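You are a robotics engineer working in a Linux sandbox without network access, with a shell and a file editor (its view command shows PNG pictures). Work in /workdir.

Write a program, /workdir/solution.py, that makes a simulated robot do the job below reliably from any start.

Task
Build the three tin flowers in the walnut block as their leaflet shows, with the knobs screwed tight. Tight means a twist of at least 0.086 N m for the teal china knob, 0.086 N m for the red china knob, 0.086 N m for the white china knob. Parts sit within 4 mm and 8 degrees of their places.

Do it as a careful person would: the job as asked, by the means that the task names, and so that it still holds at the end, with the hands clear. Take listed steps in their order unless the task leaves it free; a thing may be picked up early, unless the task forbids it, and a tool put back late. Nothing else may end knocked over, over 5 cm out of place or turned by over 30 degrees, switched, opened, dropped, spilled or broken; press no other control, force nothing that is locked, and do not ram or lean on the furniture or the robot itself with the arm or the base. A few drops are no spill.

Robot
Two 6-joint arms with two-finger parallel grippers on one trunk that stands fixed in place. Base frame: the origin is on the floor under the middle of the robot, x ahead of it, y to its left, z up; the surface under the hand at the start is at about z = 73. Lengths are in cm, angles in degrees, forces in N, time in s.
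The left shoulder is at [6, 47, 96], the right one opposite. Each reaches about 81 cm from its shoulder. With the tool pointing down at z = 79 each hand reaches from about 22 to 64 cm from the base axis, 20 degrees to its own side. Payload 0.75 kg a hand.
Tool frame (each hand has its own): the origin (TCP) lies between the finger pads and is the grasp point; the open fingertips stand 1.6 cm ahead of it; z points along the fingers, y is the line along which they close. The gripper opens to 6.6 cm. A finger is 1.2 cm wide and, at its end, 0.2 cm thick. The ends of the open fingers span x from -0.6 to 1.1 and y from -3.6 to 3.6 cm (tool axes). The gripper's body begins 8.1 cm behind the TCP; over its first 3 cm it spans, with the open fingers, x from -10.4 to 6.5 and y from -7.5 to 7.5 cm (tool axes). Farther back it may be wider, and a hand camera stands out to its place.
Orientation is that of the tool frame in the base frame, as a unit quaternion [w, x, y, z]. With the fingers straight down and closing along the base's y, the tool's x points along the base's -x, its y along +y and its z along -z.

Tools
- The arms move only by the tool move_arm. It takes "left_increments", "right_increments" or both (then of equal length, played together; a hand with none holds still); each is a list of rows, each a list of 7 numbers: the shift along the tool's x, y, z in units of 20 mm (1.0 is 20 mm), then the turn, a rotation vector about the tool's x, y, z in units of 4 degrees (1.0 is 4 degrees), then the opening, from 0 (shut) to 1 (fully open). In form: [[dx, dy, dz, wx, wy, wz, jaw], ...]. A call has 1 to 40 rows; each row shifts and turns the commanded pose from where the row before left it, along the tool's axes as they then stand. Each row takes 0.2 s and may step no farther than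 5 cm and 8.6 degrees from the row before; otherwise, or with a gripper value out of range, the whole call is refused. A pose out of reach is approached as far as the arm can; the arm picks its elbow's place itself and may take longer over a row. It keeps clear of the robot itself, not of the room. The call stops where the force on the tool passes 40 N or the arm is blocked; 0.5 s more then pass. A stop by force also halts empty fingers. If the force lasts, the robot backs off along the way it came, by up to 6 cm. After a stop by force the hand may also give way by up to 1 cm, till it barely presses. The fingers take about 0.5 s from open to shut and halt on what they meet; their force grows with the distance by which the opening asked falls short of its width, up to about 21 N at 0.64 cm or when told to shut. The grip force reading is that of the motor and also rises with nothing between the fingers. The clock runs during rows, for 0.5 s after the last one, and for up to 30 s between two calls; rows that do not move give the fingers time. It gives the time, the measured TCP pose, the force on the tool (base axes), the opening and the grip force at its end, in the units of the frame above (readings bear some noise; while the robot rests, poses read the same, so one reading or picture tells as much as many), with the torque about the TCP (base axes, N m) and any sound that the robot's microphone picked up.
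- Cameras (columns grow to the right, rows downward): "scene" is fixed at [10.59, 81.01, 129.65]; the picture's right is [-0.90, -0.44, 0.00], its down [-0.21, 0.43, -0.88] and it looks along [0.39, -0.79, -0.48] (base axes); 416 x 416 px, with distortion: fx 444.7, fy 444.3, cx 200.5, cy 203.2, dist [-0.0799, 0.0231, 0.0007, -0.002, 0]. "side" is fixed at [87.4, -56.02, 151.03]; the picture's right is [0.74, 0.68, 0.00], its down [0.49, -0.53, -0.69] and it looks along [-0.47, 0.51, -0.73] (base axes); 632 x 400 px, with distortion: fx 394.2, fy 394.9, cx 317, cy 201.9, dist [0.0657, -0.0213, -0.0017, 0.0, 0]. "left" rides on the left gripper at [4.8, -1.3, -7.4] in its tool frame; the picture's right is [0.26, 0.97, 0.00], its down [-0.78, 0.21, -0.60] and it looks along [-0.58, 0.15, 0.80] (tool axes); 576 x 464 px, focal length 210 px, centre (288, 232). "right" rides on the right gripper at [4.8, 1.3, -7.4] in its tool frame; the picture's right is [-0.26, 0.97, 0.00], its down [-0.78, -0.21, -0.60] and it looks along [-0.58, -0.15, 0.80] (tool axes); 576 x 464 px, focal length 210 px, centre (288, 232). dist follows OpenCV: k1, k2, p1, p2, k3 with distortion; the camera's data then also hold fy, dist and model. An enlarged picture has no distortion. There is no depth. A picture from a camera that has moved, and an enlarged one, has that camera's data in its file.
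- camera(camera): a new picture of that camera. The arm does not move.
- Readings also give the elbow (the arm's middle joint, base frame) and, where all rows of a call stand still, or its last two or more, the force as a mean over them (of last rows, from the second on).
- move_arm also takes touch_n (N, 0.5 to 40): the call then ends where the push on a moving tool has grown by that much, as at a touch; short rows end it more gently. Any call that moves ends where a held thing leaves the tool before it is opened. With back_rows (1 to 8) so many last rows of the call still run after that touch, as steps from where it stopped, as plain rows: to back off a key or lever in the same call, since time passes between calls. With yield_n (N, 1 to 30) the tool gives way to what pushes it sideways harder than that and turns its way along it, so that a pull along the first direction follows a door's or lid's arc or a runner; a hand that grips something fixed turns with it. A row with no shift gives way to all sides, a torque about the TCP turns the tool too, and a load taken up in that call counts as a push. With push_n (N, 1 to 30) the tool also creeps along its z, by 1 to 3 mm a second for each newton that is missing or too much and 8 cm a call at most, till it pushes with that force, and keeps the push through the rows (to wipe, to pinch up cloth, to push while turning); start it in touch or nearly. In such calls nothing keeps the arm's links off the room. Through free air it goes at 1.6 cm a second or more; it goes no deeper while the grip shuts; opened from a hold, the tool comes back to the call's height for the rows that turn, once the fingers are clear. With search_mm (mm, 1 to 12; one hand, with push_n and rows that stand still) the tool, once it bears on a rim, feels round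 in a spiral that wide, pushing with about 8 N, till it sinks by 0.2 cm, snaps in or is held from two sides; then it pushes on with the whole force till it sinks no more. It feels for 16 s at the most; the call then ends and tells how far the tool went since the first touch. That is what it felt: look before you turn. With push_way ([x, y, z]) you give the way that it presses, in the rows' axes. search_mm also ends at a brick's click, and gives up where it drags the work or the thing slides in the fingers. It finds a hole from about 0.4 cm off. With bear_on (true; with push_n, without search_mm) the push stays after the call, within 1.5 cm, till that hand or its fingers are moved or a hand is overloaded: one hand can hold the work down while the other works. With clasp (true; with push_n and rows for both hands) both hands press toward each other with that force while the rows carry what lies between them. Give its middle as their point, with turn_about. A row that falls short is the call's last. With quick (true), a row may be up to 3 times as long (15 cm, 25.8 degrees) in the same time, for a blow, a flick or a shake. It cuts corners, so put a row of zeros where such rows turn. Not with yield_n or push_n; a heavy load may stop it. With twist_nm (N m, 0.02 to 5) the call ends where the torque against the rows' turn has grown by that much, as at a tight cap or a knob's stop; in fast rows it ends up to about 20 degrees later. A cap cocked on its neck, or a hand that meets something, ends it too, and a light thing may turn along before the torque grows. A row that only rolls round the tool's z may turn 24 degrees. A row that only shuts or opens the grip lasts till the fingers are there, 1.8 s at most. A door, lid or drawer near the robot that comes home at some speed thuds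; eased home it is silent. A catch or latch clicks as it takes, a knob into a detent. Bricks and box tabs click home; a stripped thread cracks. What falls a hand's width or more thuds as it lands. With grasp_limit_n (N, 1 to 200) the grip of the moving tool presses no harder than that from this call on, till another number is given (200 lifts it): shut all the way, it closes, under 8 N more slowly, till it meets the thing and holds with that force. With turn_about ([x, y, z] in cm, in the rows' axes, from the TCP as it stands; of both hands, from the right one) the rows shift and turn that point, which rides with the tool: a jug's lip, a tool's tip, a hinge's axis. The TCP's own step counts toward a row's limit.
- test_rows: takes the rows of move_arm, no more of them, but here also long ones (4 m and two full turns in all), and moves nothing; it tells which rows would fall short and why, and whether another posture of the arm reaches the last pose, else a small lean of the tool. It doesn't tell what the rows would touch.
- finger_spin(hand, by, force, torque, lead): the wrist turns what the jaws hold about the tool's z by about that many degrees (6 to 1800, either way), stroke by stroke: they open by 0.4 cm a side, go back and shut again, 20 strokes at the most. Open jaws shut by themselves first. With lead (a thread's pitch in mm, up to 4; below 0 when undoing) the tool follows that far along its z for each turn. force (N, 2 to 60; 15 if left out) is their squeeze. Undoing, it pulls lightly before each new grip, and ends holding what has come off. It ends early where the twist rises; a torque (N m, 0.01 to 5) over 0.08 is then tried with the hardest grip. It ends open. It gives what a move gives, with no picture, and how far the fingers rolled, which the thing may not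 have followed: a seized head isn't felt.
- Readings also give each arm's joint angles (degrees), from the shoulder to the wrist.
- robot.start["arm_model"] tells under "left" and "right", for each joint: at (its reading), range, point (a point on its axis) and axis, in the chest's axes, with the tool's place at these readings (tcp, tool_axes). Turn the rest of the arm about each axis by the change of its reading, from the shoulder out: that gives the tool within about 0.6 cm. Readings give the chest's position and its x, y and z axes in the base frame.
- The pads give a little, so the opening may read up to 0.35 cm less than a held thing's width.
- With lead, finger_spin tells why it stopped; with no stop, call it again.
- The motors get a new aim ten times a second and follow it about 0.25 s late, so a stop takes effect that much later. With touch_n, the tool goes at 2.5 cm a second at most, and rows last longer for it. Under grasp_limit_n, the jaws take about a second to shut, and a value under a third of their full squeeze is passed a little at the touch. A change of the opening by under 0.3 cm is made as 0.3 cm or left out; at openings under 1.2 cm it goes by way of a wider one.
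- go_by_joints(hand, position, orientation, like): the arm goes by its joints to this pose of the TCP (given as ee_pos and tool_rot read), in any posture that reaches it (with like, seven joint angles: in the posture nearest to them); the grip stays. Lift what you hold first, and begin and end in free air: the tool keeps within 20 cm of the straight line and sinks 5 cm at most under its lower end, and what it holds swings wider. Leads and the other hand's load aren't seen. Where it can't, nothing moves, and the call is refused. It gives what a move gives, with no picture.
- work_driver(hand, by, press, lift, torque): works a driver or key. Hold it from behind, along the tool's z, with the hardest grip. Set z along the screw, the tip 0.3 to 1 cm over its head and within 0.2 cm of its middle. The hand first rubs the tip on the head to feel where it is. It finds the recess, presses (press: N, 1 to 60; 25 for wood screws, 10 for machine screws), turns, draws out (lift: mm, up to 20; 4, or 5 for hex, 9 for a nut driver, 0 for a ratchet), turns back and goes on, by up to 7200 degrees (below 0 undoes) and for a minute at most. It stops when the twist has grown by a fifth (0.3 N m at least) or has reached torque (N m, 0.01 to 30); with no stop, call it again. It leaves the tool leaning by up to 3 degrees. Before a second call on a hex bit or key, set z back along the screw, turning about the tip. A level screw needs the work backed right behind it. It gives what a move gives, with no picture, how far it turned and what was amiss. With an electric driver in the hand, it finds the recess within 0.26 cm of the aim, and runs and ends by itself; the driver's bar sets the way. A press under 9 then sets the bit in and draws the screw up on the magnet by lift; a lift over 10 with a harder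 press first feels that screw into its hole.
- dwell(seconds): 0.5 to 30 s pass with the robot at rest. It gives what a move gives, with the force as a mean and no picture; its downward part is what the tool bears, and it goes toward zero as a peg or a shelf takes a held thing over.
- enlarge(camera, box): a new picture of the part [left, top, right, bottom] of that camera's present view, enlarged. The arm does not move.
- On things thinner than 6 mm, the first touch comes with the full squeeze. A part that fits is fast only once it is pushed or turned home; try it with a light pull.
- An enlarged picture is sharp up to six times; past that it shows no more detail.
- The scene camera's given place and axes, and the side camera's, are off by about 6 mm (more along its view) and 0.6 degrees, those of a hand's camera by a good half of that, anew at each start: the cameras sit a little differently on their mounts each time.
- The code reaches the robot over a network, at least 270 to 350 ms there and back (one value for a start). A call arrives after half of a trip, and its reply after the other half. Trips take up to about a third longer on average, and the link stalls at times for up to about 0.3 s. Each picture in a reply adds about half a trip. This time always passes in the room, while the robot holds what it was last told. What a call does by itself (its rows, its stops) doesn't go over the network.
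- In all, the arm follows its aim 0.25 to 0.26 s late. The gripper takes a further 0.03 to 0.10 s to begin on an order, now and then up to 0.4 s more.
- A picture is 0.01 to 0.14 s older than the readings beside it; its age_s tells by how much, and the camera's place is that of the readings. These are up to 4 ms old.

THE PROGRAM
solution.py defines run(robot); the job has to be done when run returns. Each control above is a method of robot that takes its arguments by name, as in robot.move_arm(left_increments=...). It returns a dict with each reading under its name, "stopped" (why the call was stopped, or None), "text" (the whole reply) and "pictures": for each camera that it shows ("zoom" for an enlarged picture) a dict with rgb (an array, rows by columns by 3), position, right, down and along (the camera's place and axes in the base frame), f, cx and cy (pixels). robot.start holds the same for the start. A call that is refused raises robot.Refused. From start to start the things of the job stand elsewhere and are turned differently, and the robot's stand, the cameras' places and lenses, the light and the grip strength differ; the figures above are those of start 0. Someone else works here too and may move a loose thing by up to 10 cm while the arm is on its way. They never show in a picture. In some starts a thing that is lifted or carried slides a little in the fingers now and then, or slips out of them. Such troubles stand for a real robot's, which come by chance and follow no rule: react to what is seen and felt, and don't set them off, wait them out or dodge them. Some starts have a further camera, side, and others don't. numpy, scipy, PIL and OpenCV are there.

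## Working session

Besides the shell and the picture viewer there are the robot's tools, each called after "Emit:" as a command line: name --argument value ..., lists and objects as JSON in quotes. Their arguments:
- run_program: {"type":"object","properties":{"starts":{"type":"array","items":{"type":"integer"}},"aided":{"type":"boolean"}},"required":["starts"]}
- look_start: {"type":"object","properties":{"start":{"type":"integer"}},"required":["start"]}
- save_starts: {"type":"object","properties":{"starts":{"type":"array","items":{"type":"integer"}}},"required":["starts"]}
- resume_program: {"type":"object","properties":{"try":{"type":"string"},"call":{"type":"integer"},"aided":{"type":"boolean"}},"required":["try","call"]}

Start 0 reads:
t: 0.0
left_ee_pos: [37.57, 18.34, 98.87]
left_tool_rot: [-0.003, -0.001, 1.0, 0.004]
left_force: [-0.4, -0.3, 0.0]
left_torque: [-0.01, -0.01, 0.0]
left_grip_width: 6.61
left_finger_force: 0.0
left_joint angles: [42.3, 14.5, 0.0, 84.6, -0.1, 81.6, 42.3]
left_elbow: [15.81, 38.1, 123.6]
right_ee_pos: [31.06, -17.08, 106.51]
right_tool_rot: [-0.003, -0.002, 1.0, -0.003]
right_force: [0.1, 0.2, 0.3]
right_torque: [0.01, 0.03, -0.02]
right_grip_width: 6.61
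right_finger_force: 0.1
right_joint angles: [50.0, 6.3, 0.0, 81.1, 0.1, 93.1, 49.8]
right_elbow: [11.91, -39.9, 125.2]
chest position: [-0.01, -0.01, 96.01]
chest axes: [[1.0, 0.0004, 0.0], [-0.0004, 1.0, 0.0], [0.0, 0.0, 1.0]]
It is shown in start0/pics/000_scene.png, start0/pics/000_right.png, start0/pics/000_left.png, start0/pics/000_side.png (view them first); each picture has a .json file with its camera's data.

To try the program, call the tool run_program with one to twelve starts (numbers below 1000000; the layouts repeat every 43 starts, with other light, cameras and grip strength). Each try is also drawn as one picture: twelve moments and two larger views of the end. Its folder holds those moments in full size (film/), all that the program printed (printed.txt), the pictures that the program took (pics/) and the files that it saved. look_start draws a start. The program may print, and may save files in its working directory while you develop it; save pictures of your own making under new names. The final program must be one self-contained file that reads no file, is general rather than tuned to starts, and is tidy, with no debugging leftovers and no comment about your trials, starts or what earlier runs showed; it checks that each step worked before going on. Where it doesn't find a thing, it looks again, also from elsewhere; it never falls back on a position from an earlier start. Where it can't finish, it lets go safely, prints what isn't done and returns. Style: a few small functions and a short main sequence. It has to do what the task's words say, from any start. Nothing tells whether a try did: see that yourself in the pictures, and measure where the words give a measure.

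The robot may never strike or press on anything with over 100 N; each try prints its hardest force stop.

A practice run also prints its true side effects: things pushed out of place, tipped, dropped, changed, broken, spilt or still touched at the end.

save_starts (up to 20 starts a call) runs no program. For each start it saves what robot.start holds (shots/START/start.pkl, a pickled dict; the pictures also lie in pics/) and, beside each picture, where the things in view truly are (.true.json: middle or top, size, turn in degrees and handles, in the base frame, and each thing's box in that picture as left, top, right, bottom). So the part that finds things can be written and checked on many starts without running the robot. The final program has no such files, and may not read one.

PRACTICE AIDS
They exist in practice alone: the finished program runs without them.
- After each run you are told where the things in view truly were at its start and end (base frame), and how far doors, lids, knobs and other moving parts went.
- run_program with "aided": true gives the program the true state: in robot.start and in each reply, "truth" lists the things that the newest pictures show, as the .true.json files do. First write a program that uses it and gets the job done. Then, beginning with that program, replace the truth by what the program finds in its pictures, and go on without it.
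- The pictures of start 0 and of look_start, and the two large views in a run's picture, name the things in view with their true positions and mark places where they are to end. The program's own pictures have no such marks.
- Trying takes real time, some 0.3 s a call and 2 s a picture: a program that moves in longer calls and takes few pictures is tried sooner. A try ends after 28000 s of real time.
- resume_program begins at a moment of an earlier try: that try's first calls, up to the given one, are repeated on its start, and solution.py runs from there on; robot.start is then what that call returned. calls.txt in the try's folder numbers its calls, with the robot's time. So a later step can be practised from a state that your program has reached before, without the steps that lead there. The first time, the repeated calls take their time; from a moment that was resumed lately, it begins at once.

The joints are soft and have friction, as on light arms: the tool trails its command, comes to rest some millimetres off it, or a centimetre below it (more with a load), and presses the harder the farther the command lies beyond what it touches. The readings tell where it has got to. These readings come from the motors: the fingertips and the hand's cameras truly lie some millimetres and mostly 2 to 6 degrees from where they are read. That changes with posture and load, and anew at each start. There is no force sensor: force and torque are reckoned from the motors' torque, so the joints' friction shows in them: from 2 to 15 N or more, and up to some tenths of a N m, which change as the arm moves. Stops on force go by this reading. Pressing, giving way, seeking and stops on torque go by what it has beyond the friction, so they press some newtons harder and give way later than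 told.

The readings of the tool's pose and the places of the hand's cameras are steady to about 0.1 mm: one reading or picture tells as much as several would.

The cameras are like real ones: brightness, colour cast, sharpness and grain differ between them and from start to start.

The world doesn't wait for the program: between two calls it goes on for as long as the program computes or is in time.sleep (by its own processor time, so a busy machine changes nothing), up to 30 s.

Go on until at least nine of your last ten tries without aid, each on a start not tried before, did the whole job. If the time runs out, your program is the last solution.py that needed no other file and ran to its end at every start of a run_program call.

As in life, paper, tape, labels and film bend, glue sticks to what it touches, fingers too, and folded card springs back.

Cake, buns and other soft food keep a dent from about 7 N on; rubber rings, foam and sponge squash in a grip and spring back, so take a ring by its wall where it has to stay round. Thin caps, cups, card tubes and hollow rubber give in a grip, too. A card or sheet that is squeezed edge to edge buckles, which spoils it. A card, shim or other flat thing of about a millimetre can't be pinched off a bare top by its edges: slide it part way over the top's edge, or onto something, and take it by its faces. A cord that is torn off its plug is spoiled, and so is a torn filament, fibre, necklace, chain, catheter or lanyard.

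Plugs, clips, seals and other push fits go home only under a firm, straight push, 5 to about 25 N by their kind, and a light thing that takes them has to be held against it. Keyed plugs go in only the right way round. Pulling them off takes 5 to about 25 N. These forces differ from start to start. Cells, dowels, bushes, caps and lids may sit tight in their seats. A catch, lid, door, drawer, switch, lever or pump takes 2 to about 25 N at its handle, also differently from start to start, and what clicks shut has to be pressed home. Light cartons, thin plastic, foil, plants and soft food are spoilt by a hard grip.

```bash
cd /workdir && ls -laR . | head -100 && cat start0/pics/*.json | head -200
```

```text
.:
total 16
drwxr-xr-x  4 agent agent 4096 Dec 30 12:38 .
drwxr-xr-x 22 root  root  4096 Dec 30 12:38 ..
drwxr-xr-x  2 agent agent 4096 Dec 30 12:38 pics
drwxr-xr-x  3 agent agent 4096 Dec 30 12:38 start0

./pics:
total 8
drwxr-xr-x 2 agent agent 4096 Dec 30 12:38 .
drwxr-xr-x 4 agent agent 4096 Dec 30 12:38 ..

./start0:
total 12
drwxr-xr-x 3 agent agent 4096 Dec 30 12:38 .
drwxr-xr-x 4 agent agent 4096 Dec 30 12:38 ..
drwxr-xr-x 2 agent agent 4096 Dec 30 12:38 pics

./start0/pics:
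total 1472
drwxr-xr-x 2 agent agent   4096 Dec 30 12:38 .
drwxr-xr-x 3 agent agent   4096 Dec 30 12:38 ..
-rw-r--r-- 1 agent agent    196 Jan  1  1970 000_left.json
-rw-r--r-- 1 agent agent 391611 Jan  1  1970 000_left.png
-rw-r--r-- 1 agent agent    198 Jan  1  1970 000_right.json
-rw-r--r-- 1 agent agent 367029 Jan  1  1970 000_right.png
-rw-r--r-- 1 agent agent    272 Jan  1  1970 000_scene.json
-rw-r--r-- 1 agent agent 286507 Jan  1  1970 000_scene.png
-rw-r--r-- 1 agent agent    271 Jan  1  1970 000_side.json
-rw-r--r-- 1 agent agent 431293 Jan  1  1970 000_side.png
{"position": [32.74, 17.01, 106.18], "right": [-0.2571, 0.9664, 0.0106], "down": [0.7795, 0.2008, 0.5933], "along": [0.5711, 0.1608, -0.8049], "f": 210.3, "cx": 288.0, "cy": 232.0, "age_s": 0.101}{"position": [26.15, -15.77, 113.8], "right": [0.2533, 0.9674, -0.0078], "down": [0.7801, -0.1994, 0.5931], "along": [0.5722, -0.1563, -0.8051], "f": 210.3, "cx": 288.0, "cy": 232.0, "age_s": 0.098}{"position": [10.59, 81.01, 129.65], "right": [-0.8983, -0.4395, 0.0], "down": [-0.2109, 0.4311, -0.8773], "along": [0.3855, -0.788, -0.48], "f": 444.7, "cx": 200.5, "cy": 203.2, "fy": 444.3, "dist": [-0.0799, 0.0231, 0.0007, -0.002, 0], "model": "radial", "age_s": 0.094}{"position": [87.4, -56.02, 151.03], "right": [0.7366, 0.6763, 0.0], "down": [0.4905, -0.5341, -0.6886], "along": [-0.4657, 0.5072, -0.7252], "f": 394.2, "cx": 317.0, "cy": 201.9, "fy": 394.9, "dist": [0.0657, -0.0213, -0.0017, 0.0, 0], "model": "radial", "age_s": 0.094}
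```

View /workdir/start0/pics/000_scene.png

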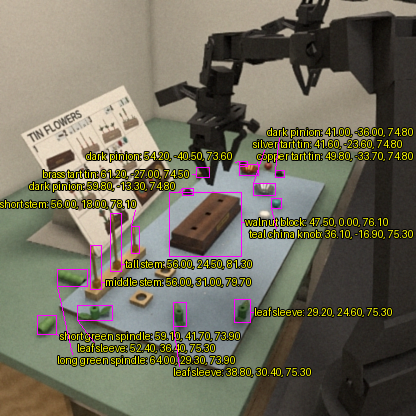

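View /workdir/start0/pics/000_right.png

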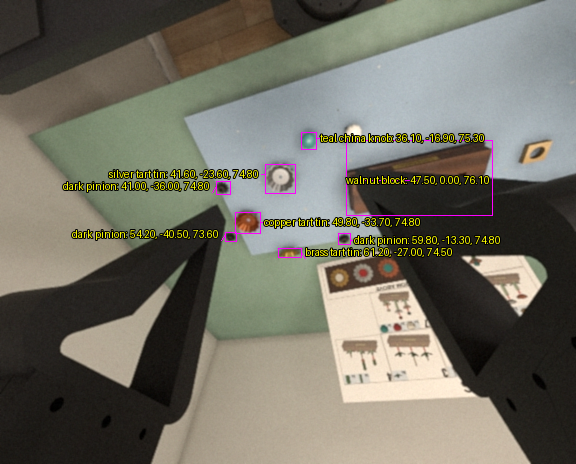

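View /workdir/start0/pics/000_left.png

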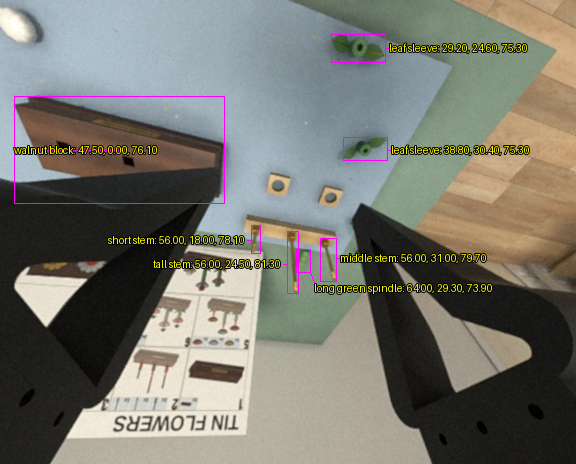

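View /workdir/start0/pics/000_side.png

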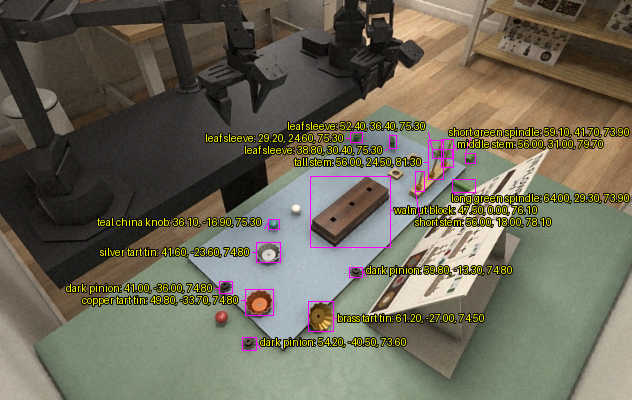

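Emit:
save_starts --starts '[0,1,2,3,4,5,6,7,8,9,10,11,12,13,14,15,16,17,18,19]'

```text
shots/0: start.pkl, pics/000_scene.true.json, pics/000_right.true.json, pics/000_left.true.json, pics/000_side.true.json
shots/1: start.pkl, pics/000_scene.true.json, pics/000_right.true.json, pics/000_left.true.json, pics/000_side.true.json
shots/2: start.pkl, pics/000_scene.true.json, pics/000_right.true.json, pics/000_left.true.json, pics/000_side.true.json
shots/3: start.pkl, pics/000_scene.true.json, pics/000_right.true.json, pics/000_left.true.json, pics/000_side.true.json
shots/4: start.pkl, pics/000_scene.true.json, pics/000_right.true.json, pics/000_left.true.json, pics/000_side.true.json
shots/5: start.pkl, pics/000_scene.true.json, pics/000_right.true.json, pics/000_left.true.json, pics/000_side.true.json
shots/6: start.pkl, pics/000_scene.true.json, pics/000_right.true.json, pics/000_left.true.json, pics/000_side.true.json
shots/7: start.pkl, pics/000_scene.true.json, pics/000_right.true.json, pics/000_left.true.json, pics/000_side.true.json
shots/8: start.pkl, pics/000_scene.true.json, pics/000_right.true.json, pics/000_left.true.json, pics/000_side.true.json
shots/9: start.pkl, pics/000_scene.true.json, pics/000_right.true.json, pics/000_left.true.json, pics/000_side.true.json
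shots/10: start.pkl, pics/000_scene.true.json, pics/000_right.true.json, pics/000_left.true.json, pics/000_side.true.json
shots/11: start.pkl, pics/000_scene.true.json, pics/000_right.true.json, pics/000_left.true.json, pics/000_side.true.json
shots/12: start.pkl, pics/000_scene.true.json, pics/000_right.true.json, pics/000_left.true.json, pics/000_side.true.json
shots/13: start.pkl, pics/000_scene.true.json, pics/000_right.true.json, pics/000_left.true.json, pics/000_side.true.json
shots/14: start.pkl, pics/000_scene.true.json, pics/000_right.true.json, pics/000_left.true.json, pics/000_side.true.json
shots/15: start.pkl, pics/000_scene.true.json, pics/000_right.true.json, pics/000_left.true.json, pics/000_side.true.json
shots/16: start.pkl, pics/000_scene.true.json, pics/000_right.true.json, pics/000_left.true.json, pics/000_side.true.json
shots/17: start.pkl, pics/000_scene.true.json, pics/000_right.true.json, pics/000_left.true.json, pics/000_side.true.json
shots/18: start.pkl, pics/000_scene.true.json, pics/000_right.true.json, pics/000_left.true.json, pics/000_side.true.json
shots/19: start.pkl, pics/000_scene.true.json, pics/000_right.true.json, pics/000_left.true.json, pics/000_side.true.json
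```

```bash
cd /workdir && nproc && free -g && python3 -c "import cv2, scipy, numpy, PIL; print(cv2.__version__, scipy.__version__, numpy.__version__, PIL.__version__)"; python3 --version; pip list 2>/dev/null | head -50
```

```text
2
               total        used        free      shared  buff/cache   available
Mem:               3           0           3           0           0           3
Swap:              0           0           0
4.12.0 1.16.1 2.3.5 12.3.0
Python 3.13.15
```

```bash
cd /workdir && ls shots/0 shots/0/pics && for c in scene right left side; do echo $c; cat shots/0/pics/000_$c.true.json; echo; done; python3 -c "
import pickle
d=pickle.load(open('shots/0/start.pkl','rb'))
for k,v in d.items():
    if k=='pictures':
        for c,p in v.items(): print(c,{a:(b.shape if a=='rgb' else b) for a,b in p.items()})
    else: print(k,':',v)
"
```

```text
shots/0:
pics
start.pkl

shots/0/pics:
000_left.json
000_left.png
000_left.true.json
000_right.json
000_right.png
000_right.true.json
000_scene.json
000_scene.png
000_scene.true.json
000_side.json
000_side.png
000_side.true.json
scene
{"time_s": 0.0, "things": [{"name": "walnut block", "centre": [47.5, 0.0, 76.1], "size": [22.4, 8.4, 3.8], "yaw": -90.0, "tilt": 0, "foot_top_z": [74.2, 78.0], "box": [169, 192, 241, 256]}, {"name": "middle stem", "centre": [56.0, 31.0, 79.7], "size": [1.2, 1.2, 11.0], "yaw": -90.0, "tilt": 0, "foot_top_z": [74.2, 85.2], "box": [90, 245, 101, 289]}, {"name": "leaf sleeve", "centre": [29.2, 24.6, 75.3], "size": [6.3, 1.6, 2.2], "yaw": -87.0, "tilt": 0, "foot_top_z": [74.2, 76.4], "box": [234, 299, 250, 322]}, {"name": "short green spindle", "centre": [59.1, 41.7, 73.9], "size": [1.9, 1.9, 3.2], "yaw": 1.0, "tilt": 90, "foot_top_z": [72.6, 75.3], "box": [37, 315, 56, 334]}, {"name":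 "copper tart tin", "centre": [49.8, -33.7, 74.8], "size": [5.6, 5.6, 1.3], "yaw": -9.0, "tilt": 0, "foot_top_z": [74.2, 75.5], "box": [239, 164, 258, 175]}, {"name": "dark pinion", "centre": [54.2, -40.5, 73.6], "size": [2.7, 2.7, 1.2], "yaw": 173.0, "tilt": 0, "foot_top_z": [73.0, 74.2], "box": [239, 161, 247, 166]}, {"name": "tall stem", "centre": [56.0, 24.5, 81.3], "size": [1.2, 1.2, 14.3], "yaw": -90.0, "tilt": 0, "foot_top_z": [74.2, 88.4], "box": [110, 213, 121, 271]}, {"name": "leaf sleeve", "centre": [52.4, 36.4, 75.3], "size": [6.3, 1.6, 2.2], "yaw": 50.0, "tilt": 0, "foot_top_z": [74.2, 76.4], "box": [77, 305, 112, 320]}, {"name": "long green spindle", "centre": [64.0, 29.3, 73.9], "size": [1.9, 1.9, 6.4], "yaw": 91.0, "tilt": 90, "foot_top_z": [72.8, 75.1], "box": [57, 269, 87, 286]}, {"name": "silver tart tin", "centre": [41.6, -23.6, 74.8], "size": [5.6, 5.6, 1.3], "yaw": 162.0, "tilt": 0, "foot_top_z": [74.2, 75.5], "box": [253, 183, 275, 195]}, {"name": "dark pinion", "centre": [41.0, -36.0, 74.8], "size": [2.7, 2.7, 1.2], "yaw": -178.0, "tilt": 0, "foot_top_z": [74.2, 75.4], "box": [275, 170, 284, 177]}, {"name": "short stem", "centre": [56.0, 18.0, 78.1], "size": [1.2, 1.2, 7.8], "yaw": -90.0, "tilt": 0, "foot_top_z": [74.2, 82.0], "box": [131, 226, 139, 253]}, {"name": "leaf sleeve", "centre": [38.8, 30.4, 75.3], "size": [6.3, 1.6, 2.2], "yaw": 129.0, "tilt": 0, "foot_top_z": [74.2, 76.4], "box": [173, 302, 186, 326]}, {"name": "brass tart tin", "centre": [61.2, -27.0, 74.5], "size": [5.6, 5.6, 1.3], "yaw": -75.0, "tilt": 37, "foot_top_z": [71.9, 77.2], "box": [196, 167, 209, 177]}, {"name": "dark pinion", "centre": [59.8, -13.3, 74.8], "size": [2.7, 2.7, 1.2], "yaw": -109.0, "tilt": 0, "foot_top_z": [74.2, 75.4], "box": [182, 188, 193, 195]}, {"name":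 "teal china knob", "centre": [36.1, -16.9, 75.3], "size": [2.6, 2.6, 2.2], "yaw": -12.0, "tilt": 0, "foot_top_z": [74.2, 76.4], "box": [271, 198, 281, 208]}]}
right
{"time_s": 0.0, "things": [{"name": "walnut block", "centre": [47.5, 0.0, 76.1], "size": [22.4, 8.4, 3.8], "yaw": -90.0, "tilt": 0, "foot_top_z": [74.2, 78.0], "box": [346, 140, 492, 215]}, {"name": "middle stem", "centre": [56.0, 31.0, 79.7], "size": [1.2, 1.2, 11.0], "yaw": -90.0, "tilt": 0, "foot_top_z": [74.2, 85.2]}, {"name": "leaf sleeve", "centre": [29.2, 24.6, 75.3], "size": [6.3, 1.6, 2.2], "yaw": -87.0, "tilt": 0, "foot_top_z": [74.2, 76.4]}, {"name": "short green spindle", "centre": [59.1, 41.7, 73.9], "size": [1.9, 1.9, 3.2], "yaw": 1.0, "tilt": 90, "foot_top_z": [72.6, 75.3]}, {"name": "copper tart tin", "centre": [49.8, -33.7, 74.8], "size": [5.6, 5.6, 1.3], "yaw": -9.0, "tilt": 0, "foot_top_z": [74.2, 75.5], "box": [235, 212, 260, 233]}, {"name": "dark pinion", "centre": [54.2, -40.5, 73.6], "size": [2.7, 2.7, 1.2], "yaw": 173.0, "tilt": 0, "foot_top_z": [73.0, 74.2], "box": [225, 232, 236, 241]}, {"name": "tall stem", "centre": [56.0, 24.5, 81.3], "size": [1.2, 1.2, 14.3], "yaw": -90.0, "tilt": 0, "foot_top_z": [74.2, 88.4]}, {"name": "leaf sleeve", "centre": [52.4, 36.4, 75.3], "size": [6.3, 1.6, 2.2], "yaw": 50.0, "tilt": 0, "foot_top_z": [74.2, 76.4]}, {"name": "long green spindle", "centre": [64.0, 29.3, 73.9], "size": [1.9, 1.9, 6.4], "yaw": 91.0, "tilt": 90, "foot_top_z": [72.8, 75.1]}, {"name": "silver tart tin", "centre": [41.6, -23.6, 74.8], "size": [5.6, 5.6, 1.3], "yaw": 162.0, "tilt": 0, "foot_top_z": [74.2, 75.5], "box": [265, 164, 295, 193]}, {"name": "dark pinion", "centre": [41.0, -36.0, 74.8], "size": [2.7, 2.7, 1.2], "yaw": -178.0, "tilt": 0, "foot_top_z": [74.2, 75.4], "box":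 [216, 181, 230, 194]}, {"name": "short stem", "centre": [56.0, 18.0, 78.1], "size": [1.2, 1.2, 7.8], "yaw": -90.0, "tilt": 0, "foot_top_z": [74.2, 82.0]}, {"name": "leaf sleeve", "centre": [38.8, 30.4, 75.3], "size": [6.3, 1.6, 2.2], "yaw": 129.0, "tilt": 0, "foot_top_z": [74.2, 76.4]}, {"name": "brass tart tin", "centre": [61.2, -27.0, 74.5], "size": [5.6, 5.6, 1.3], "yaw": -75.0, "tilt": 37, "foot_top_z": [71.9, 77.2], "box": [278, 248, 301, 257]}, {"name": "dark pinion", "centre": [59.8, -13.3, 74.8], "size": [2.7, 2.7, 1.2], "yaw": -109.0, "tilt": 0, "foot_top_z": [74.2, 75.4], "box": [338, 233, 350, 244]}, {"name": "teal china knob", "centre": [36.1, -16.9, 75.3], "size": [2.6, 2.6, 2.2], "yaw": -12.0, "tilt": 0, "foot_top_z": [74.2, 76.4], "box": [301, 132, 316, 149]}]}
left
{"time_s": 0.0, "things": [{"name": "walnut block", "centre": [47.5, 0.0, 76.1], "size": [22.4, 8.4, 3.8], "yaw": -90.0, "tilt": 0, "foot_top_z": [74.2, 78.0], "box": [14, 96, 224, 203]}, {"name": "middle stem", "centre": [56.0, 31.0, 79.7], "size": [1.2, 1.2, 11.0], "yaw": -90.0, "tilt": 0, "foot_top_z": [74.2, 85.2], "box": [320, 238, 336, 281]}, {"name": "leaf sleeve", "centre": [29.2, 24.6, 75.3], "size": [6.3, 1.6, 2.2], "yaw": -87.0, "tilt": 0, "foot_top_z": [74.2, 76.4], "box": [331, 34, 385, 62]}, {"name": "short green spindle", "centre": [59.1, 41.7, 73.9], "size": [1.9, 1.9, 3.2], "yaw": 1.0, "tilt": 90, "foot_top_z": [72.6, 75.3]}, {"name": "copper tart tin", "centre": [49.8, -33.7, 74.8], "size": [5.6, 5.6, 1.3], "yaw": -9.0, "tilt": 0, "foot_top_z": [74.2, 75.5]}, {"name": "dark pinion", "centre": [54.2, -40.5, 73.6], "size": [2.7, 2.7, 1.2], "yaw": 173.0, "tilt": 0, "foot_top_z": [73.0, 74.2]}, {"name": "tall stem", "centre": [56.0, 24.5, 81.3], "size": [1.2, 1.2, 14.3], "yaw": -90.0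, "tilt": 0, "foot_top_z": [74.2, 88.4], "box": [287, 231, 298, 293]}, {"name": "leaf sleeve", "centre": [52.4, 36.4, 75.3], "size": [6.3, 1.6, 2.2], "yaw": 50.0, "tilt": 0, "foot_top_z": [74.2, 76.4]}, {"name": "long green spindle", "centre": [64.0, 29.3, 73.9], "size": [1.9, 1.9, 6.4], "yaw": 91.0, "tilt": 90, "foot_top_z": [72.8, 75.1], "box": [296, 249, 310, 272]}, {"name": "silver tart tin", "centre": [41.6, -23.6, 74.8], "size": [5.6, 5.6, 1.3], "yaw": 162.0, "tilt": 0, "foot_top_z": [74.2, 75.5]}, {"name": "dark pinion", "centre": [41.0, -36.0, 74.8], "size": [2.7, 2.7, 1.2], "yaw": -178.0, "tilt": 0, "foot_top_z": [74.2, 75.4]}, {"name": "short stem", "centre": [56.0, 18.0, 78.1], "size": [1.2, 1.2, 7.8], "yaw": -90.0, "tilt": 0, "foot_top_z": [74.2, 82.0], "box": [251, 225, 260, 253]}, {"name": "leaf sleeve", "centre": [38.8, 30.4, 75.3], "size": [6.3, 1.6, 2.2], "yaw": 129.0, "tilt": 0, "foot_top_z": [74.2, 76.4], "box": [343, 137, 387, 160]}, {"name": "brass tart tin", "centre": [61.2, -27.0, 74.5], "size": [5.6, 5.6, 1.3], "yaw": -75.0, "tilt": 37, "foot_top_z": [71.9, 77.2]}, {"name": "dark pinion", "centre": [59.8, -13.3, 74.8], "size": [2.7, 2.7, 1.2], "yaw": -109.0, "tilt": 0, "foot_top_z": [74.2, 75.4]}, {"name": "teal china knob", "centre": [36.1, -16.9, 75.3], "size": [2.6, 2.6, 2.2], "yaw": -12.0, "tilt": 0, "foot_top_z": [74.2, 76.4]}]}
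side
{"time_s": 0.0, "things": [{"name": "walnut block", "centre": [47.5, 0.0, 76.1], "size": [22.4, 8.4, 3.8], "yaw": -90.0, "tilt": 0, "foot_top_z": [74.2, 78.0], "box": [310, 176, 390, 247]}, {"name": "middle stem", "centre": [56.0, 31.0, 79.7], "size": [1.2, 1.2, 11.0], "yaw": -90.0, "tilt": 0, "foot_top_z": [74.2, 85.2], "box": [441, 139, 453, 167]}, {"name": "leaf sleeve", "centre": [29.2, 24.6, 75.3], "size": [6.3, 1.6, 2.2], "yaw": -87.0, "tilt": 0, "foot_top_z": [74.2, 76.4], "box": [350, 132, 362, 142]}, {"name": "short green spindle", "centre": [59.1, 41.7, 73.9], "size": [1.9, 1.9, 3.2], "yaw": 1.0, "tilt": 90, "foot_top_z": [72.6, 75.3], "box": [465, 153, 475, 163]}, {"name": "copper tart tin", "centre": [49.8, -33.7, 74.8], "size": [5.6, 5.6, 1.3], "yaw": -9.0, "tilt": 0, "foot_top_z": [74.2, 75.5], "box": [245, 289, 273, 315]}, {"name": "dark pinion", "centre": [54.2, -40.5, 73.6], "size": [2.7, 2.7, 1.2], "yaw": 173.0, "tilt": 0, "foot_top_z": [73.0, 74.2], "box": [242, 337, 256, 350]}, {"name": "tall stem", "centre": [56.0, 24.5, 81.3], "size": [1.2, 1.2, 14.3], "yaw": -90.0, "tilt": 0, "foot_top_z": [74.2, 88.4], "box": [428, 140, 443, 179]}, {"name": "leaf sleeve", "centre": [52.4, 36.4, 75.3], "size": [6.3, 1.6, 2.2], "yaw": 50.0, "tilt": 0, "foot_top_z": [74.2, 76.4], "box": [432, 149, 452, 158]}, {"name": "long green spindle", "centre": [64.0, 29.3, 73.9], "size": [1.9, 1.9, 6.4], "yaw": 91.0, "tilt": 90, "foot_top_z": [72.8, 75.1], "box": [452, 179, 475, 192]}, {"name": "silver tart tin", "centre": [41.6, -23.6, 74.8], "size": [5.6, 5.6, 1.3], "yaw": 162.0, "tilt": 0, "foot_top_z": [74.2, 75.5], "box": [256, 242, 280, 262]}, {"name": "dark pinion", "centre": [41.0, -36.0, 74.8], "size": [2.7, 2.7, 1.2], "yaw": -178.0, "tilt": 0, "foot_top_z": [74.2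, 75.4], "box": [219, 281, 232, 293]}, {"name": "short stem", "centre": [56.0, 18.0, 78.1], "size": [1.2, 1.2, 7.8], "yaw": -90.0, "tilt": 0, "foot_top_z": [74.2, 82.0], "box": [415, 171, 424, 191]}, {"name": "leaf sleeve", "centre": [38.8, 30.4, 75.3], "size": [6.3, 1.6, 2.2], "yaw": 129.0, "tilt": 0, "foot_top_z": [74.2, 76.4], "box": [389, 135, 396, 148]}, {"name": "brass tart tin", "centre": [61.2, -27.0, 74.5], "size": [5.6, 5.6, 1.3], "yaw": -75.0, "tilt": 37, "foot_top_z": [71.9, 77.2], "box": [308, 301, 333, 331]}, {"name": "dark pinion", "centre": [59.8, -13.3, 74.8], "size": [2.7, 2.7, 1.2], "yaw": -109.0, "tilt": 0, "foot_top_z": [74.2, 75.4], "box": [349, 267, 362, 277]}, {"name": "teal china knob", "centre": [36.1, -16.9, 75.3], "size": [2.6, 2.6, 2.2], "yaw": -12.0, "tilt": 0, "foot_top_z": [74.2, 76.4], "box": [268, 219, 279, 229]}]}
stopped : None
text : t: 0.0
left_ee_pos: [37.57, 18.34, 98.87]
left_tool_rot: [-0.003, -0.001, 1.0, 0.004]
left_force: [-0.4, -0.3, 0.0]
left_torque: [-0.01, -0.01, 0.0]
left_grip_width: 6.61
left_finger_force: 0.0
left_joint angles: [42.3, 14.5, 0.0, 84.6, -0.1, 81.6, 42.3]
left_elbow: [15.81, 38.1, 123.6]
right_ee_pos: [31.06, -17.08, 106.51]
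right_tool_rot: [-0.003, -0.002, 1.0, -0.003]
right_force: [0.1, 0.2, 0.3]
right_torque: [0.01, 0.03, -0.02]
right_grip_width: 6.61
right_finger_force: 0.1
right_joint angles: [50.0, 6.3, 0.0, 81.1, 0.1, 93.1, 49.8]
right_elbow: [11.91, -39.9, 125.2]
chest position: [-0.01, -0.01, 96.01]
chest axes: [[1.0, 0.0004, 0.0], [-0.0004, 1.0, 0.0], [0.0, 0.0, 1.0]]
t : 0.0
left_ee_pos : [37.57, 18.34, 98.87]
left_tool_rot : [-0.003, -0.001, 1.0, 0.004]
left_force : [-0.4, -0.3, 0.0]
left_torque : [-0.01, -0.01, 0.0]
left_grip_width : 6.61
left_finger_force : 0.0
left_joint angles : [42.3, 14.5, 0.0, 84.6, -0.1, 81.6, 42.3]
left_elbow : [15.81, 38.1, 123.6]
right_ee_pos : [31.06, -17.08, 106.51]
right_tool_rot : [-0.003, -0.002, 1.0, -0.003]
right_force : [0.1, 0.2, 0.3]
right_torque : [0.01, 0.03, -0.02]
right_grip_width : 6.61
right_finger_force : 0.1
right_joint angles : [50.0, 6.3, 0.0, 81.1, 0.1, 93.1, 49.8]
right_elbow : [11.91, -39.9, 125.2]
chest position : [-0.01, -0.01, 96.01]
chest axes : [[1.0, 0.0004, 0.0], [-0.0004, 1.0, 0.0], [0.0, 0.0, 1.0]]
scene {'position': array([ 10.59,  81.01, 129.65]), 'right': array([-0.8983, -0.4395,  0.    ]), 'down': array([-0.2109,  0.4311, -0.8773]), 'along': array([ 0.3855, -0.788 , -0.48  ]), 'f': 444.7, 'cx': 200.5, 'cy': 203.2, 'fy': 444.3, 'dist': array([-0.0799,  0.0231,  0.0007, -0.002 ,  0.    ]), 'model': 'radial', 'age_s': 0.094, 'rgb': (416, 416, 3)}
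right {'position': array([ 26.15, -15.77, 113.8 ]), 'right': array([ 0.2533,  0.9674, -0.0078]), 'down': array([ 0.7801, -0.1994,  0.5931]), 'along': array([ 0.5722, -0.1563, -0.8051]), 'f': 210.3, 'cx': 288.0, 'cy': 232.0, 'age_s': 0.098, 'rgb': (464, 576, 3)}
left {'position': array([ 32.74,  17.01, 106.18]), 'right': array([-0.2571,  0.9664,  0.0106]), 'down': array([0.7795, 0.2008, 0.5933]), 'along': array([ 0.5711,  0.1608, -0.8049]), 'f': 210.3, 'cx': 288.0, 'cy': 232.0, 'age_s': 0.101, 'rgb': (464, 576, 3)}
side {'position': array([ 87.4 , -56.02, 151.03]), 'right': array([0.7366, 0.6763, 0.    ]), 'down': array([ 0.4905, -0.5341, -0.6886]), 'along': array([-0.4657,  0.5072, -0.7252]), 'f': 394.2, 'cx': 317.0, 'cy': 201.9, 'fy': 394.9, 'dist': array([ 0.0657, -0.0213, -0.0017,  0.    ,  0.    ]), 'model': 'radial', 'age_s': 0.094, 'rgb': (400, 632, 3)}
arm_model : {'left': {'at': [42.27, 14.5, 0.0, 84.6, -0.05, 81.61, 42.29], 'range': [[-175.0, 175.0], [-104.0, 70.0], [0.0, 0.0], [2.0, 178.0], [-175.0, 175.0], [-105.0, 126.0], [-175.0, 175.0]], 'point': [[6.0, 47.0, -4.8], [6.0, 47.0, 0.0], [6.0, 47.0, 0.0], [15.82, 38.07, 27.55], [30.44, 24.79, 24.39], [37.74, 18.15, 22.81], [37.65, 18.24, 12.34]], 'axis': [[0.0, 0.0, -1.0], [0.6726, 0.74, 0.0], [0.0, 0.0, 0.0], [0.6726, 0.74, 0.0], [-0.7307, 0.6642, 0.1582], [0.6727, 0.7399, 0.0009], [0.0086, -0.0091, 0.9999]], 'slides': [False, False, False, False, False, False, False], 'tcp': [37.58, 18.33, 2.84], 'tool_axes': [[-1.0, -0.0011, 0.0078], [-0.001, 1.0, 0.0091], [-0.0078, 0.0091, -0.9999]]}, 'right': {'at': [49.99, 6.33, 0.0, 81.12, 0.11, 93.13, 49.79], 'range': [[-175.0, 175.0], [-104.0, 70.0], [0.0, 0.0], [2.0, 178.0], [-175.0, 175.0], [-105.0, 126.0], [-175.0, 175.0]], 'point': [[6.0, -47.0, -4.81], [6.0, -47.0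, 0.0], [6.0, -47.0, 0.0], [11.93, -39.93, 29.16], [24.78, -24.63, 30.05], [31.2, -16.98, 30.5], [31.12, -17.05, 20.02]], 'axis': [[0.0, 0.0, 1.0], [-0.7659, 0.6429, 0.0], [0.0, 0.0, 0.0], [-0.7659, 0.6429, 0.0], [0.6423, 0.7652, 0.0445], [-0.766, 0.6429, 0.0019], [-0.008, -0.0065, -0.9999]], 'slides': [False, False, False, False, False, False, False], 'tcp': [31.05, -17.11, 10.52], 'tool_axes': [[-1.0, -0.0028, 0.0072], [-0.0028, 1.0, -0.0065], [-0.0072, -0.0065, -1.0]]}}
```

```bash
cd /workdir && cat > solution.py <<'EOF'
from PIL import Image
def run(robot):
    def z(cam, box, name):
        r = robot.enlarge(camera=cam, box=box)
        p = r["pictures"]["zoom"]
        print(name, p["rgb"].shape, {k: v for k, v in p.items() if k != "rgb"})
        Image.fromarray(p["rgb"]).save(name + ".png")
    z("scene", [10, 85, 170, 245], "z_scene_leaf")
    z("scene", [20, 95, 120, 195], "z_scene_leaf2")
    z("left", [0, 240, 270, 450], "z_left_leaf")
    z("left", [110, 330, 260, 450], "z_left_leaf2")
    z("left", [110, 250, 260, 360], "z_left_leaf3")
    z("right", [310, 245, 480, 410], "z_right_leaf")
    z("right", [315, 250, 420, 340], "z_right_leaf2")
    z("right", [330, 310, 470, 410], "z_right_leaf3")
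    z("side", [180, 110, 500, 370], "z_side")
    z("left", [230, 160, 360, 300], "z_left_stems")
    z("left", [320, 20, 400, 170], "z_left_sleeves")
    z("right", [205, 110, 370, 265], "z_right_tins")
    z("scene", [25, 200, 200, 345], "z_scene_stems")
EOF
python3 - <<'EOF'
import json,glob
for s in range(20):
    d=json.load(open(f'/workdir/shots/{s}/pics/000_scene.true.json'))
    print('start',s)
    for t in sorted(d['things'],key=lambda t:t['name']):
        print('  ',t['name'],t['centre'],t['size'],t['yaw'],t['tilt'],t['foot_top_z'])
    if s>3: break
EOF
```

```text
start 0
   brass tart tin [61.2, -27.0, 74.5] [5.6, 5.6, 1.3] -75.0 37 [71.9, 77.2]
   copper tart tin [49.8, -33.7, 74.8] [5.6, 5.6, 1.3] -9.0 0 [74.2, 75.5]
   dark pinion [54.2, -40.5, 73.6] [2.7, 2.7, 1.2] 173.0 0 [73.0, 74.2]
   dark pinion [41.0, -36.0, 74.8] [2.7, 2.7, 1.2] -178.0 0 [74.2, 75.4]
   dark pinion [59.8, -13.3, 74.8] [2.7, 2.7, 1.2] -109.0 0 [74.2, 75.4]
   leaf sleeve [29.2, 24.6, 75.3] [6.3, 1.6, 2.2] -87.0 0 [74.2, 76.4]
   leaf sleeve [52.4, 36.4, 75.3] [6.3, 1.6, 2.2] 50.0 0 [74.2, 76.4]
   leaf sleeve [38.8, 30.4, 75.3] [6.3, 1.6, 2.2] 129.0 0 [74.2, 76.4]
   long green spindle [64.0, 29.3, 73.9] [1.9, 1.9, 6.4] 91.0 90 [72.8, 75.1]
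   middle stem [56.0, 31.0, 79.7] [1.2, 1.2, 11.0] -90.0 0 [74.2, 85.2]
   short green spindle [59.1, 41.7, 73.9] [1.9, 1.9, 3.2] 1.0 90 [72.6, 75.3]
   short stem [56.0, 18.0, 78.1] [1.2, 1.2, 7.8] -90.0 0 [74.2, 82.0]
   silver tart tin [41.6, -23.6, 74.8] [5.6, 5.6, 1.3] 162.0 0 [74.2, 75.5]
   tall stem [56.0, 24.5, 81.3] [1.2, 1.2, 14.3] -90.0 0 [74.2, 88.4]
   teal china knob [36.1, -16.9, 75.3] [2.6, 2.6, 2.2] -12.0 0 [74.2, 76.4]
   walnut block [47.5, 0.0, 76.1] [22.4, 8.4, 3.8] -90.0 0 [74.2, 78.0]
start 1
   brass tart tin [61.0, -37.0, 74.5] [5.6, 5.6, 1.3] 114.0 37 [71.6, 77.4]
   copper tart tin [55.0, -16.5, 74.8] [5.6, 5.6, 1.3] -90.0 0 [74.2, 75.5]
   dark pinion [44.9, -20.0, 74.8] [2.7, 2.7, 1.2] 80.0 0 [74.2, 75.4]
   dark pinion [42.5, -25.7, 74.8] [2.7, 2.7, 1.2] -95.0 0 [74.2, 75.4]
   dark pinion [50.6, -43.9, 73.6] [2.7, 2.7, 1.2] -60.0 0 [73.0, 74.2]
   leaf sleeve [42.0, 33.4, 75.3] [6.3, 1.6, 2.2] 127.0 0 [74.2, 76.4]
   leaf sleeve [52.1, 15.4, 75.3] [6.3, 1.6, 2.2] 110.0 0 [74.2, 76.4]
   leaf sleeve [38.2, 25.7, 75.3] [6.3, 1.6, 2.2] 163.0 0 [74.2, 76.4]
   long green spindle [60.2, 15.7, 77.4] [1.9, 1.9, 6.4] 29.0 0 [74.2, 80.6]
   middle stem [56.0, 31.0, 79.7] [1.2, 1.2, 11.0] -90.0 0 [74.2, 85.2]
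   short green spindle [32.4, 35.0, 75.8] [1.9, 1.9, 3.2] 13.0 0 [74.2, 77.4]
   short stem [56.0, 18.0, 78.1] [1.2, 1.2, 7.8] -90.0 0 [74.2, 82.0]
   silver tart tin [39.9, -43.0, 73.6] [5.6, 5.6, 1.3] -108.0 0 [73.0, 74.3]
   tall stem [56.0, 24.5, 81.3] [1.2, 1.2, 14.3] -90.0 0 [74.2, 88.4]
   teal china knob [58.9, -23.8, 75.3] [2.6, 2.6, 2.2] 159.0 0 [74.2, 76.4]
   walnut block [42.9, -1.1, 76.1] [22.4, 8.4, 3.8] 129.0 0 [74.2, 78.0]
start 2
   brass tart tin [42.1, -30.6, 74.8] [5.6, 5.6, 1.3] -166.0 0 [74.2, 75.5]
   copper tart tin [52.0, -33.9, 74.8] [5.6, 5.6, 1.3] 1.0 0 [74.2, 75.5]
   dark pinion [52.9, -12.6, 74.8] [2.7, 2.7, 1.2] -57.0 0 [74.2, 75.4]
   dark pinion [34.0, -8.8, 74.8] [2.7, 2.7, 1.2] 140.0 0 [74.2, 75.4]
   dark pinion [39.9, -21.1, 74.8] [2.7, 2.7, 1.2] -153.0 0 [74.2, 75.4]
   leaf sleeve [37.7, 24.6, 75.3] [6.3, 1.6, 2.2] 97.0 0 [74.2, 76.4]
   leaf sleeve [28.5, -2.9, 75.3] [6.3, 1.6, 2.2] 22.0 0 [74.2, 76.4]
   leaf sleeve [28.1, 30.5, 75.3] [6.3, 1.6, 2.2] -106.0 0 [74.2, 76.4]
   long green spindle [50.0, 6.9, 77.4] [1.9, 1.9, 6.4] 144.0 0 [74.2, 80.6]
   middle stem [50.6, 26.2, 79.7] [1.2, 1.2, 11.0] -89.0 0 [74.2, 85.2]
   short green spindle [48.0, 30.3, 75.8] [1.9, 1.9, 3.2] -139.0 0 [74.2, 77.4]
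   short stem [50.7, 13.2, 78.1] [1.2, 1.2, 7.8] -89.0 0 [74.2, 82.0]
   silver tart tin [26.9, -13.4, 74.8] [5.6, 5.6, 1.3] 160.0 0 [74.2, 75.5]
   tall stem [50.7, 19.7, 81.3] [1.2, 1.2, 14.3] -89.0 0 [74.2, 88.4]
   teal china knob [42.8, -38.7, 75.3] [2.6, 2.6, 2.2] 85.0 0 [74.2, 76.4]
   walnut block [42.4, -4.9, 76.1] [22.4, 8.4, 3.8] -89.0 0 [74.2, 78.0]
start 3
   brass tart tin [46.5, -36.5, 74.8] [5.6, 5.6, 1.3] -95.0 0 [74.2, 75.5]
   copper tart tin [57.2, -20.4, 74.8] [5.6, 5.6, 1.3] -151.0 0 [74.2, 75.5]
   dark pinion [35.9, -3.1, 74.8] [2.7, 2.7, 1.2] -168.0 0 [74.2, 75.4]
   dark pinion [59.4, -11.1, 74.8] [2.7, 2.7, 1.2] 89.0 0 [74.2, 75.4]
   dark pinion [38.5, -36.1, 74.8] [2.7, 2.7, 1.2] 104.0 0 [74.2, 75.4]
   leaf sleeve [43.0, 20.5, 75.3] [6.3, 1.6, 2.2] 106.0 0 [74.2, 76.4]
   leaf sleeve [40.4, 33.7, 75.3] [6.3, 1.6, 2.2] 157.0 0 [74.2, 76.4]
   leaf sleeve [32.5, 11.6, 75.3] [6.3, 1.6, 2.2] 33.0 0 [74.2, 76.4]
   long green spindle [33.3, 35.4, 77.4] [1.9, 1.9, 6.4] -15.0 0 [74.2, 80.6]
   middle stem [56.0, 31.0, 79.7] [1.2, 1.2, 11.0] -90.0 0 [74.2, 85.2]
   short green spindle [57.9, 36.3, 75.8] [1.9, 1.9, 3.2] 104.0 0 [74.2, 77.4]
   short stem [56.0, 18.0, 78.1] [1.2, 1.2, 7.8] -90.0 0 [74.2, 82.0]
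   silver tart tin [56.7, -34.9, 74.8] [5.6, 5.6, 1.3] -32.0 0 [74.2, 75.5]
   tall stem [56.0, 24.5, 81.3] [1.2, 1.2, 14.3] -90.0 0 [74.2, 88.4]
   teal china knob [28.9, -10.9, 75.3] [2.6, 2.6, 2.2] 10.0 0 [74.2, 76.4]
   walnut block [47.5, 0.0, 76.1] [22.4, 8.4, 3.8] -90.0 0 [74.2, 78.0]
start 4
   brass tart tin [35.9, -29.6, 74.8] [5.6, 5.6, 1.3] -105.0 0 [74.2, 75.5]
   copper tart tin [52.3, -12.0, 74.8] [5.6, 5.6, 1.3] -175.0 0 [74.2, 75.5]
   dark pinion [56.3, -29.9, 74.3] [2.7, 2.7, 1.2] -150.0 40 [72.7, 75.9]
   dark pinion [44.0, -34.3, 74.8] [2.7, 2.7, 1.2] 31.0 0 [74.2, 75.4]
   dark pinion [52.2, -1.7, 74.8] [2.7, 2.7, 1.2] 122.0 0 [74.2, 75.4]
   leaf sleeve [50.1, 38.5, 74.1] [6.3, 1.6, 2.2] -172.0 0 [73.0, 75.2]
   leaf sleeve [27.1, 8.4, 75.3] [6.3, 1.6, 2.2] -76.0 0 [74.2, 76.4]
   leaf sleeve [30.7, 29.3, 75.3] [6.3, 1.6, 2.2] 144.0 0 [74.2, 76.4]
   long green spindle [52.5, 14.2, 77.4] [1.9, 1.9, 6.4] -62.0 0 [74.2, 80.6]
   middle stem [51.0, 31.0, 79.7] [1.2, 1.2, 11.0] -90.0 0 [74.2, 85.2]
   short green spindle [35.5, 1.5, 75.8] [1.9, 1.9, 3.2] 113.0 0 [74.2, 77.4]
   short stem [51.0, 18.0, 78.1] [1.2, 1.2, 7.8] -90.0 0 [74.2, 82.0]
   silver tart tin [45.6, -20.6, 74.8] [5.6, 5.6, 1.3] -64.0 0 [74.2, 75.5]
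   tall stem [51.0, 24.5, 81.3] [1.2, 1.2, 14.3] -90.0 0 [74.2, 88.4]
   teal china knob [31.6, -11.9, 75.3] [2.6, 2.6, 2.2] 77.0 0 [74.2, 76.4]
   walnut block [42.5, 0.0, 76.1] [22.4, 8.4, 3.8] -90.0 0 [74.2, 78.0]
```

Emit:
run_program --starts '[0]' --aided true

```text
start 0: the program ran to its end; ended at 8 s after 13 calls; force stops 0; side effects: none; picture: runs/002_start0/film.png
truly, at the start (base frame, cm): walnut block middle [47.5, 0.0, 76.1], turned -90.0 degrees; middle stem middle [56.0, 31.0, 79.7], turned -90.0 degrees; leaf sleeve middle [29.2, 24.6, 75.3], turned -87.0 degrees; short green spindle middle [59.1, 41.7, 73.9], turned 1.0 degrees; copper tart tin middle [49.8, -33.7, 74.8], turned -9.0 degrees; dark pinion middle [54.2, -40.5, 73.6], turned 173.0 degrees; tall stem middle [56.0, 24.5, 81.3], turned -90.0 degrees; leaf sleeve middle [52.4, 36.4, 75.3], turned 50.0 degrees; long green spindle middle [64.0, 29.3, 73.9], turned 91.0 degrees; silver tart tin middle [41.6, -23.6, 74.8], turned 162.0 degrees; dark pinion middle [41.0, -36.0, 74.8], turned -178.0 degrees; short stem middle [56.0, 18.0, 78.1], turned -90.0 degrees; leaf sleeve middle [38.8, 30.4, 75.3], turned 129.0 degrees; brass tart tin middle [61.2, -27.0, 74.5], turned -75.0 degrees; dark pinion middle [59.8, -13.3, 74.8], turned -109.0 degrees; teal china knob middle [36.1, -16.9, 75.3], turned -12.0 degrees
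truly, at the end (base frame, cm): walnut block middle [47.5, 0.0, 76.1], turned -90.0 degrees; middle stem middle [56.0, 31.0, 79.7], turned -90.0 degrees; leaf sleeve middle [29.2, 24.6, 75.3], turned -87.0 degrees; short green spindle middle [59.1, 41.7, 73.9], turned 1.0 degrees; copper tart tin middle [49.8, -33.7, 74.8], turned -9.0 degrees; dark pinion middle [54.2, -40.5, 73.6], turned 173.0 degrees; tall stem middle [56.0, 24.5, 81.3], turned -90.0 degrees; leaf sleeve middle [52.4, 36.4, 75.3], turned 50.0 degrees; long green spindle middle [64.0, 29.3, 73.9], turned 91.0 degrees; silver tart tin middle [41.6, -23.6, 74.8], turned 162.0 degrees; dark pinion middle [41.0, -36.0, 74.8], turned -178.0 degrees; short stem middle [56.0, 18.0, 78.1], turned -90.0 degrees; leaf sleeve middle [38.8, 30.4, 75.3], turned 129.0 degrees; brass tart tin middle [61.2, -27.0, 74.5], turned -75.0 degrees; dark pinion middle [59.8, -13.3, 74.8], turned -109.0 degrees; teal china knob middle [36.1, -16.9, 75.3], turned -12.0 degrees
,  0.9665,  0.0109]), 'down': array([0.7797, 0.2002, 0.5933]), 'along': array([ 0.5711,  0.1606, -0.8049]), 'f': 807.4, 'cx': 683.5, 'cy': -374.7, 'age_s': 0.088}
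z_left_leaf3 (464, 576, 3) {'position': array([ 32.73,  16.99, 106.17]), 'right': array([-0.2564,  0.9665,  0.011 ]), 'down': array([0.7798, 0.2001, 0.5932]), 'along': array([ 0.5711,  0.1606, -0.8049]), 'f': 807.4, 'cx': 683.5, 'cy': -48.3, 'age_s': 0.096}
z_right_leaf (464, 576, 3) {'position': array([ 26.15, -15.78, 113.81]), 'right': array([ 0.2538,  0.9672, -0.0075]), 'down': array([ 0.7799, -0.1999,  0.5931]), 'along': array([ 0.5722, -0.1563, -0.8051]), 'f': 591.3, 'cx': -12.9, 'cy': -36.6, 'age_s': 0.098}
z_right_leaf2 (464, 576, 3) {'position': array([ 26.15, -15.78, 113.81]), 'right': array([ 0.2538,  0.9672, -0.0075]), 'down': array([ 0.7799, -0.2   ,  0.5931]), 'along': array([ 0.5722, -0.1563, -0.8051]), 'f': 1084.1, 'cx': -121.9, 'cy': -92.8, 'age_s': 0.096}
z_right_leaf3 (464, 576, 3) {'position': array([ 26.15, -15.78, 113.81]), 'right': array([ 0.2538,  0.9672, -0.0075]), 'down': array([ 0.7799, -0.2   ,  0.5931]), 'along': array([ 0.5722, -0.1563, -0.8051]), 'f': 865.1, 'cx': -172.8, 'cy': -294.6, 'age_s': 0.101}
z_side (396, 632, 3) {'position': array([ 87.4 , -56.02, 151.03]), 'right': array([0.7366, 0.6763, 0.    ]), 'down': array([ 0.4905, -0.5341, -0.6886]), 'along': array([-0.4657,  0.5072, -0.7252]), 'f': 605.8, 'cx': 281.5, 'cy': 140.1, 'age_s': 0.108}
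z_left_stems (464, 576, 3) {'position': array([ 32.72,  16.99, 106.17]), 'right': array([-0.2562,  0.9666,  0.0113]), 'down': array([0.7799, 0.1997, 0.5932]), 'along': array([ 0.571 ,  0.1607, -0.805 ]), 'f': 696.9, 'cx': 264.8, 'cy': 238.6, 'age_s': 0.096}
z_left_sleeves (464, 576, 3) {'position': array([ 32.72,  16.99, 106.17]), 'right': array([-0.2562,  0.9666,  0.0114]), 'down': array([0.7799, 0.1997, 0.5931]), 'along': array([ 0.571 ,  0.1608, -0.805 ]), 'f': 650.4, 'cx': 65.3, 'cy': 655.8, 'age_s': 0.114}
z_right_tins (464, 576, 3) {'position': array([ 26.15, -15.78, 113.82]), 'right': array([ 0.2538,  0.9672, -0.0073]), 'down': array([ 0.7798, -0.2001,  0.5931]), 'along': array([ 0.5723, -0.1562, -0.8051]), 'f': 629.5, 'cx': 289.5, 'cy': 365.2, 'age_s': 0.089}
z_scene_stems (416, 416, 3) {'position': array([ 10.59,  81.01, 129.65]), 'right': array([-0.8983, -0.4395,  0.    ]), 'down': array([-0.2109,  0.4311, -0.8773]), 'along': array([ 0.3855, -0.788 , -0.48  ]), 'f': 1039.6, 'cx': 416.9, 'cy': 43.0, 'age_s': 0.1}
```

```bash
cd /workdir && ls -R runs | head -60; cat runs/002_start0/calls.txt
```

```text
runs:
002_start0

runs/002_start0:
calls.txt
film
film.png
pics
printed.txt
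solution.py
z_left_leaf.png
z_left_leaf2.png
z_left_leaf3.png
z_left_sleeves.png
z_left_stems.png
z_right_leaf.png
z_right_leaf2.png
z_right_leaf3.png
z_right_tins.png
z_scene_leaf.png
z_scene_leaf2.png
z_scene_stems.png
z_side.png

runs/002_start0/film:
00_0s.png
01_0s.png
02_0s.png
03_5s.png
04_5s.png
05_5s.png
06_5s.png
07_5s.png
08_5s.png
09_8s.png
10_8s.png
11_8s.png

runs/002_start0/pics:
000_left.json
000_left.png
000_right.json
000_right.png
000_scene.json
000_scene.png
000_side.json
000_side.png
001_zoom.json
001_zoom.png
002_zoom.json
002_zoom.png
003_zoom.json
003_zoom.png
004_zoom.json
004_zoom.png
005_zoom.json
005_zoom.png
006_zoom.json
006_zoom.png
007_zoom.json
1 0.2 s enlarge
2 0.8 s enlarge
3 1.4 s enlarge
4 2.0 s enlarge
5 2.7 s enlarge
6 3.4 s enlarge
7 4.0 s enlarge
8 4.7 s enlarge
9 5.3 s enlarge
10 5.8 s enlarge
11 6.5 s enlarge
12 7.2 s enlarge
13 7.9 s enlarge
```

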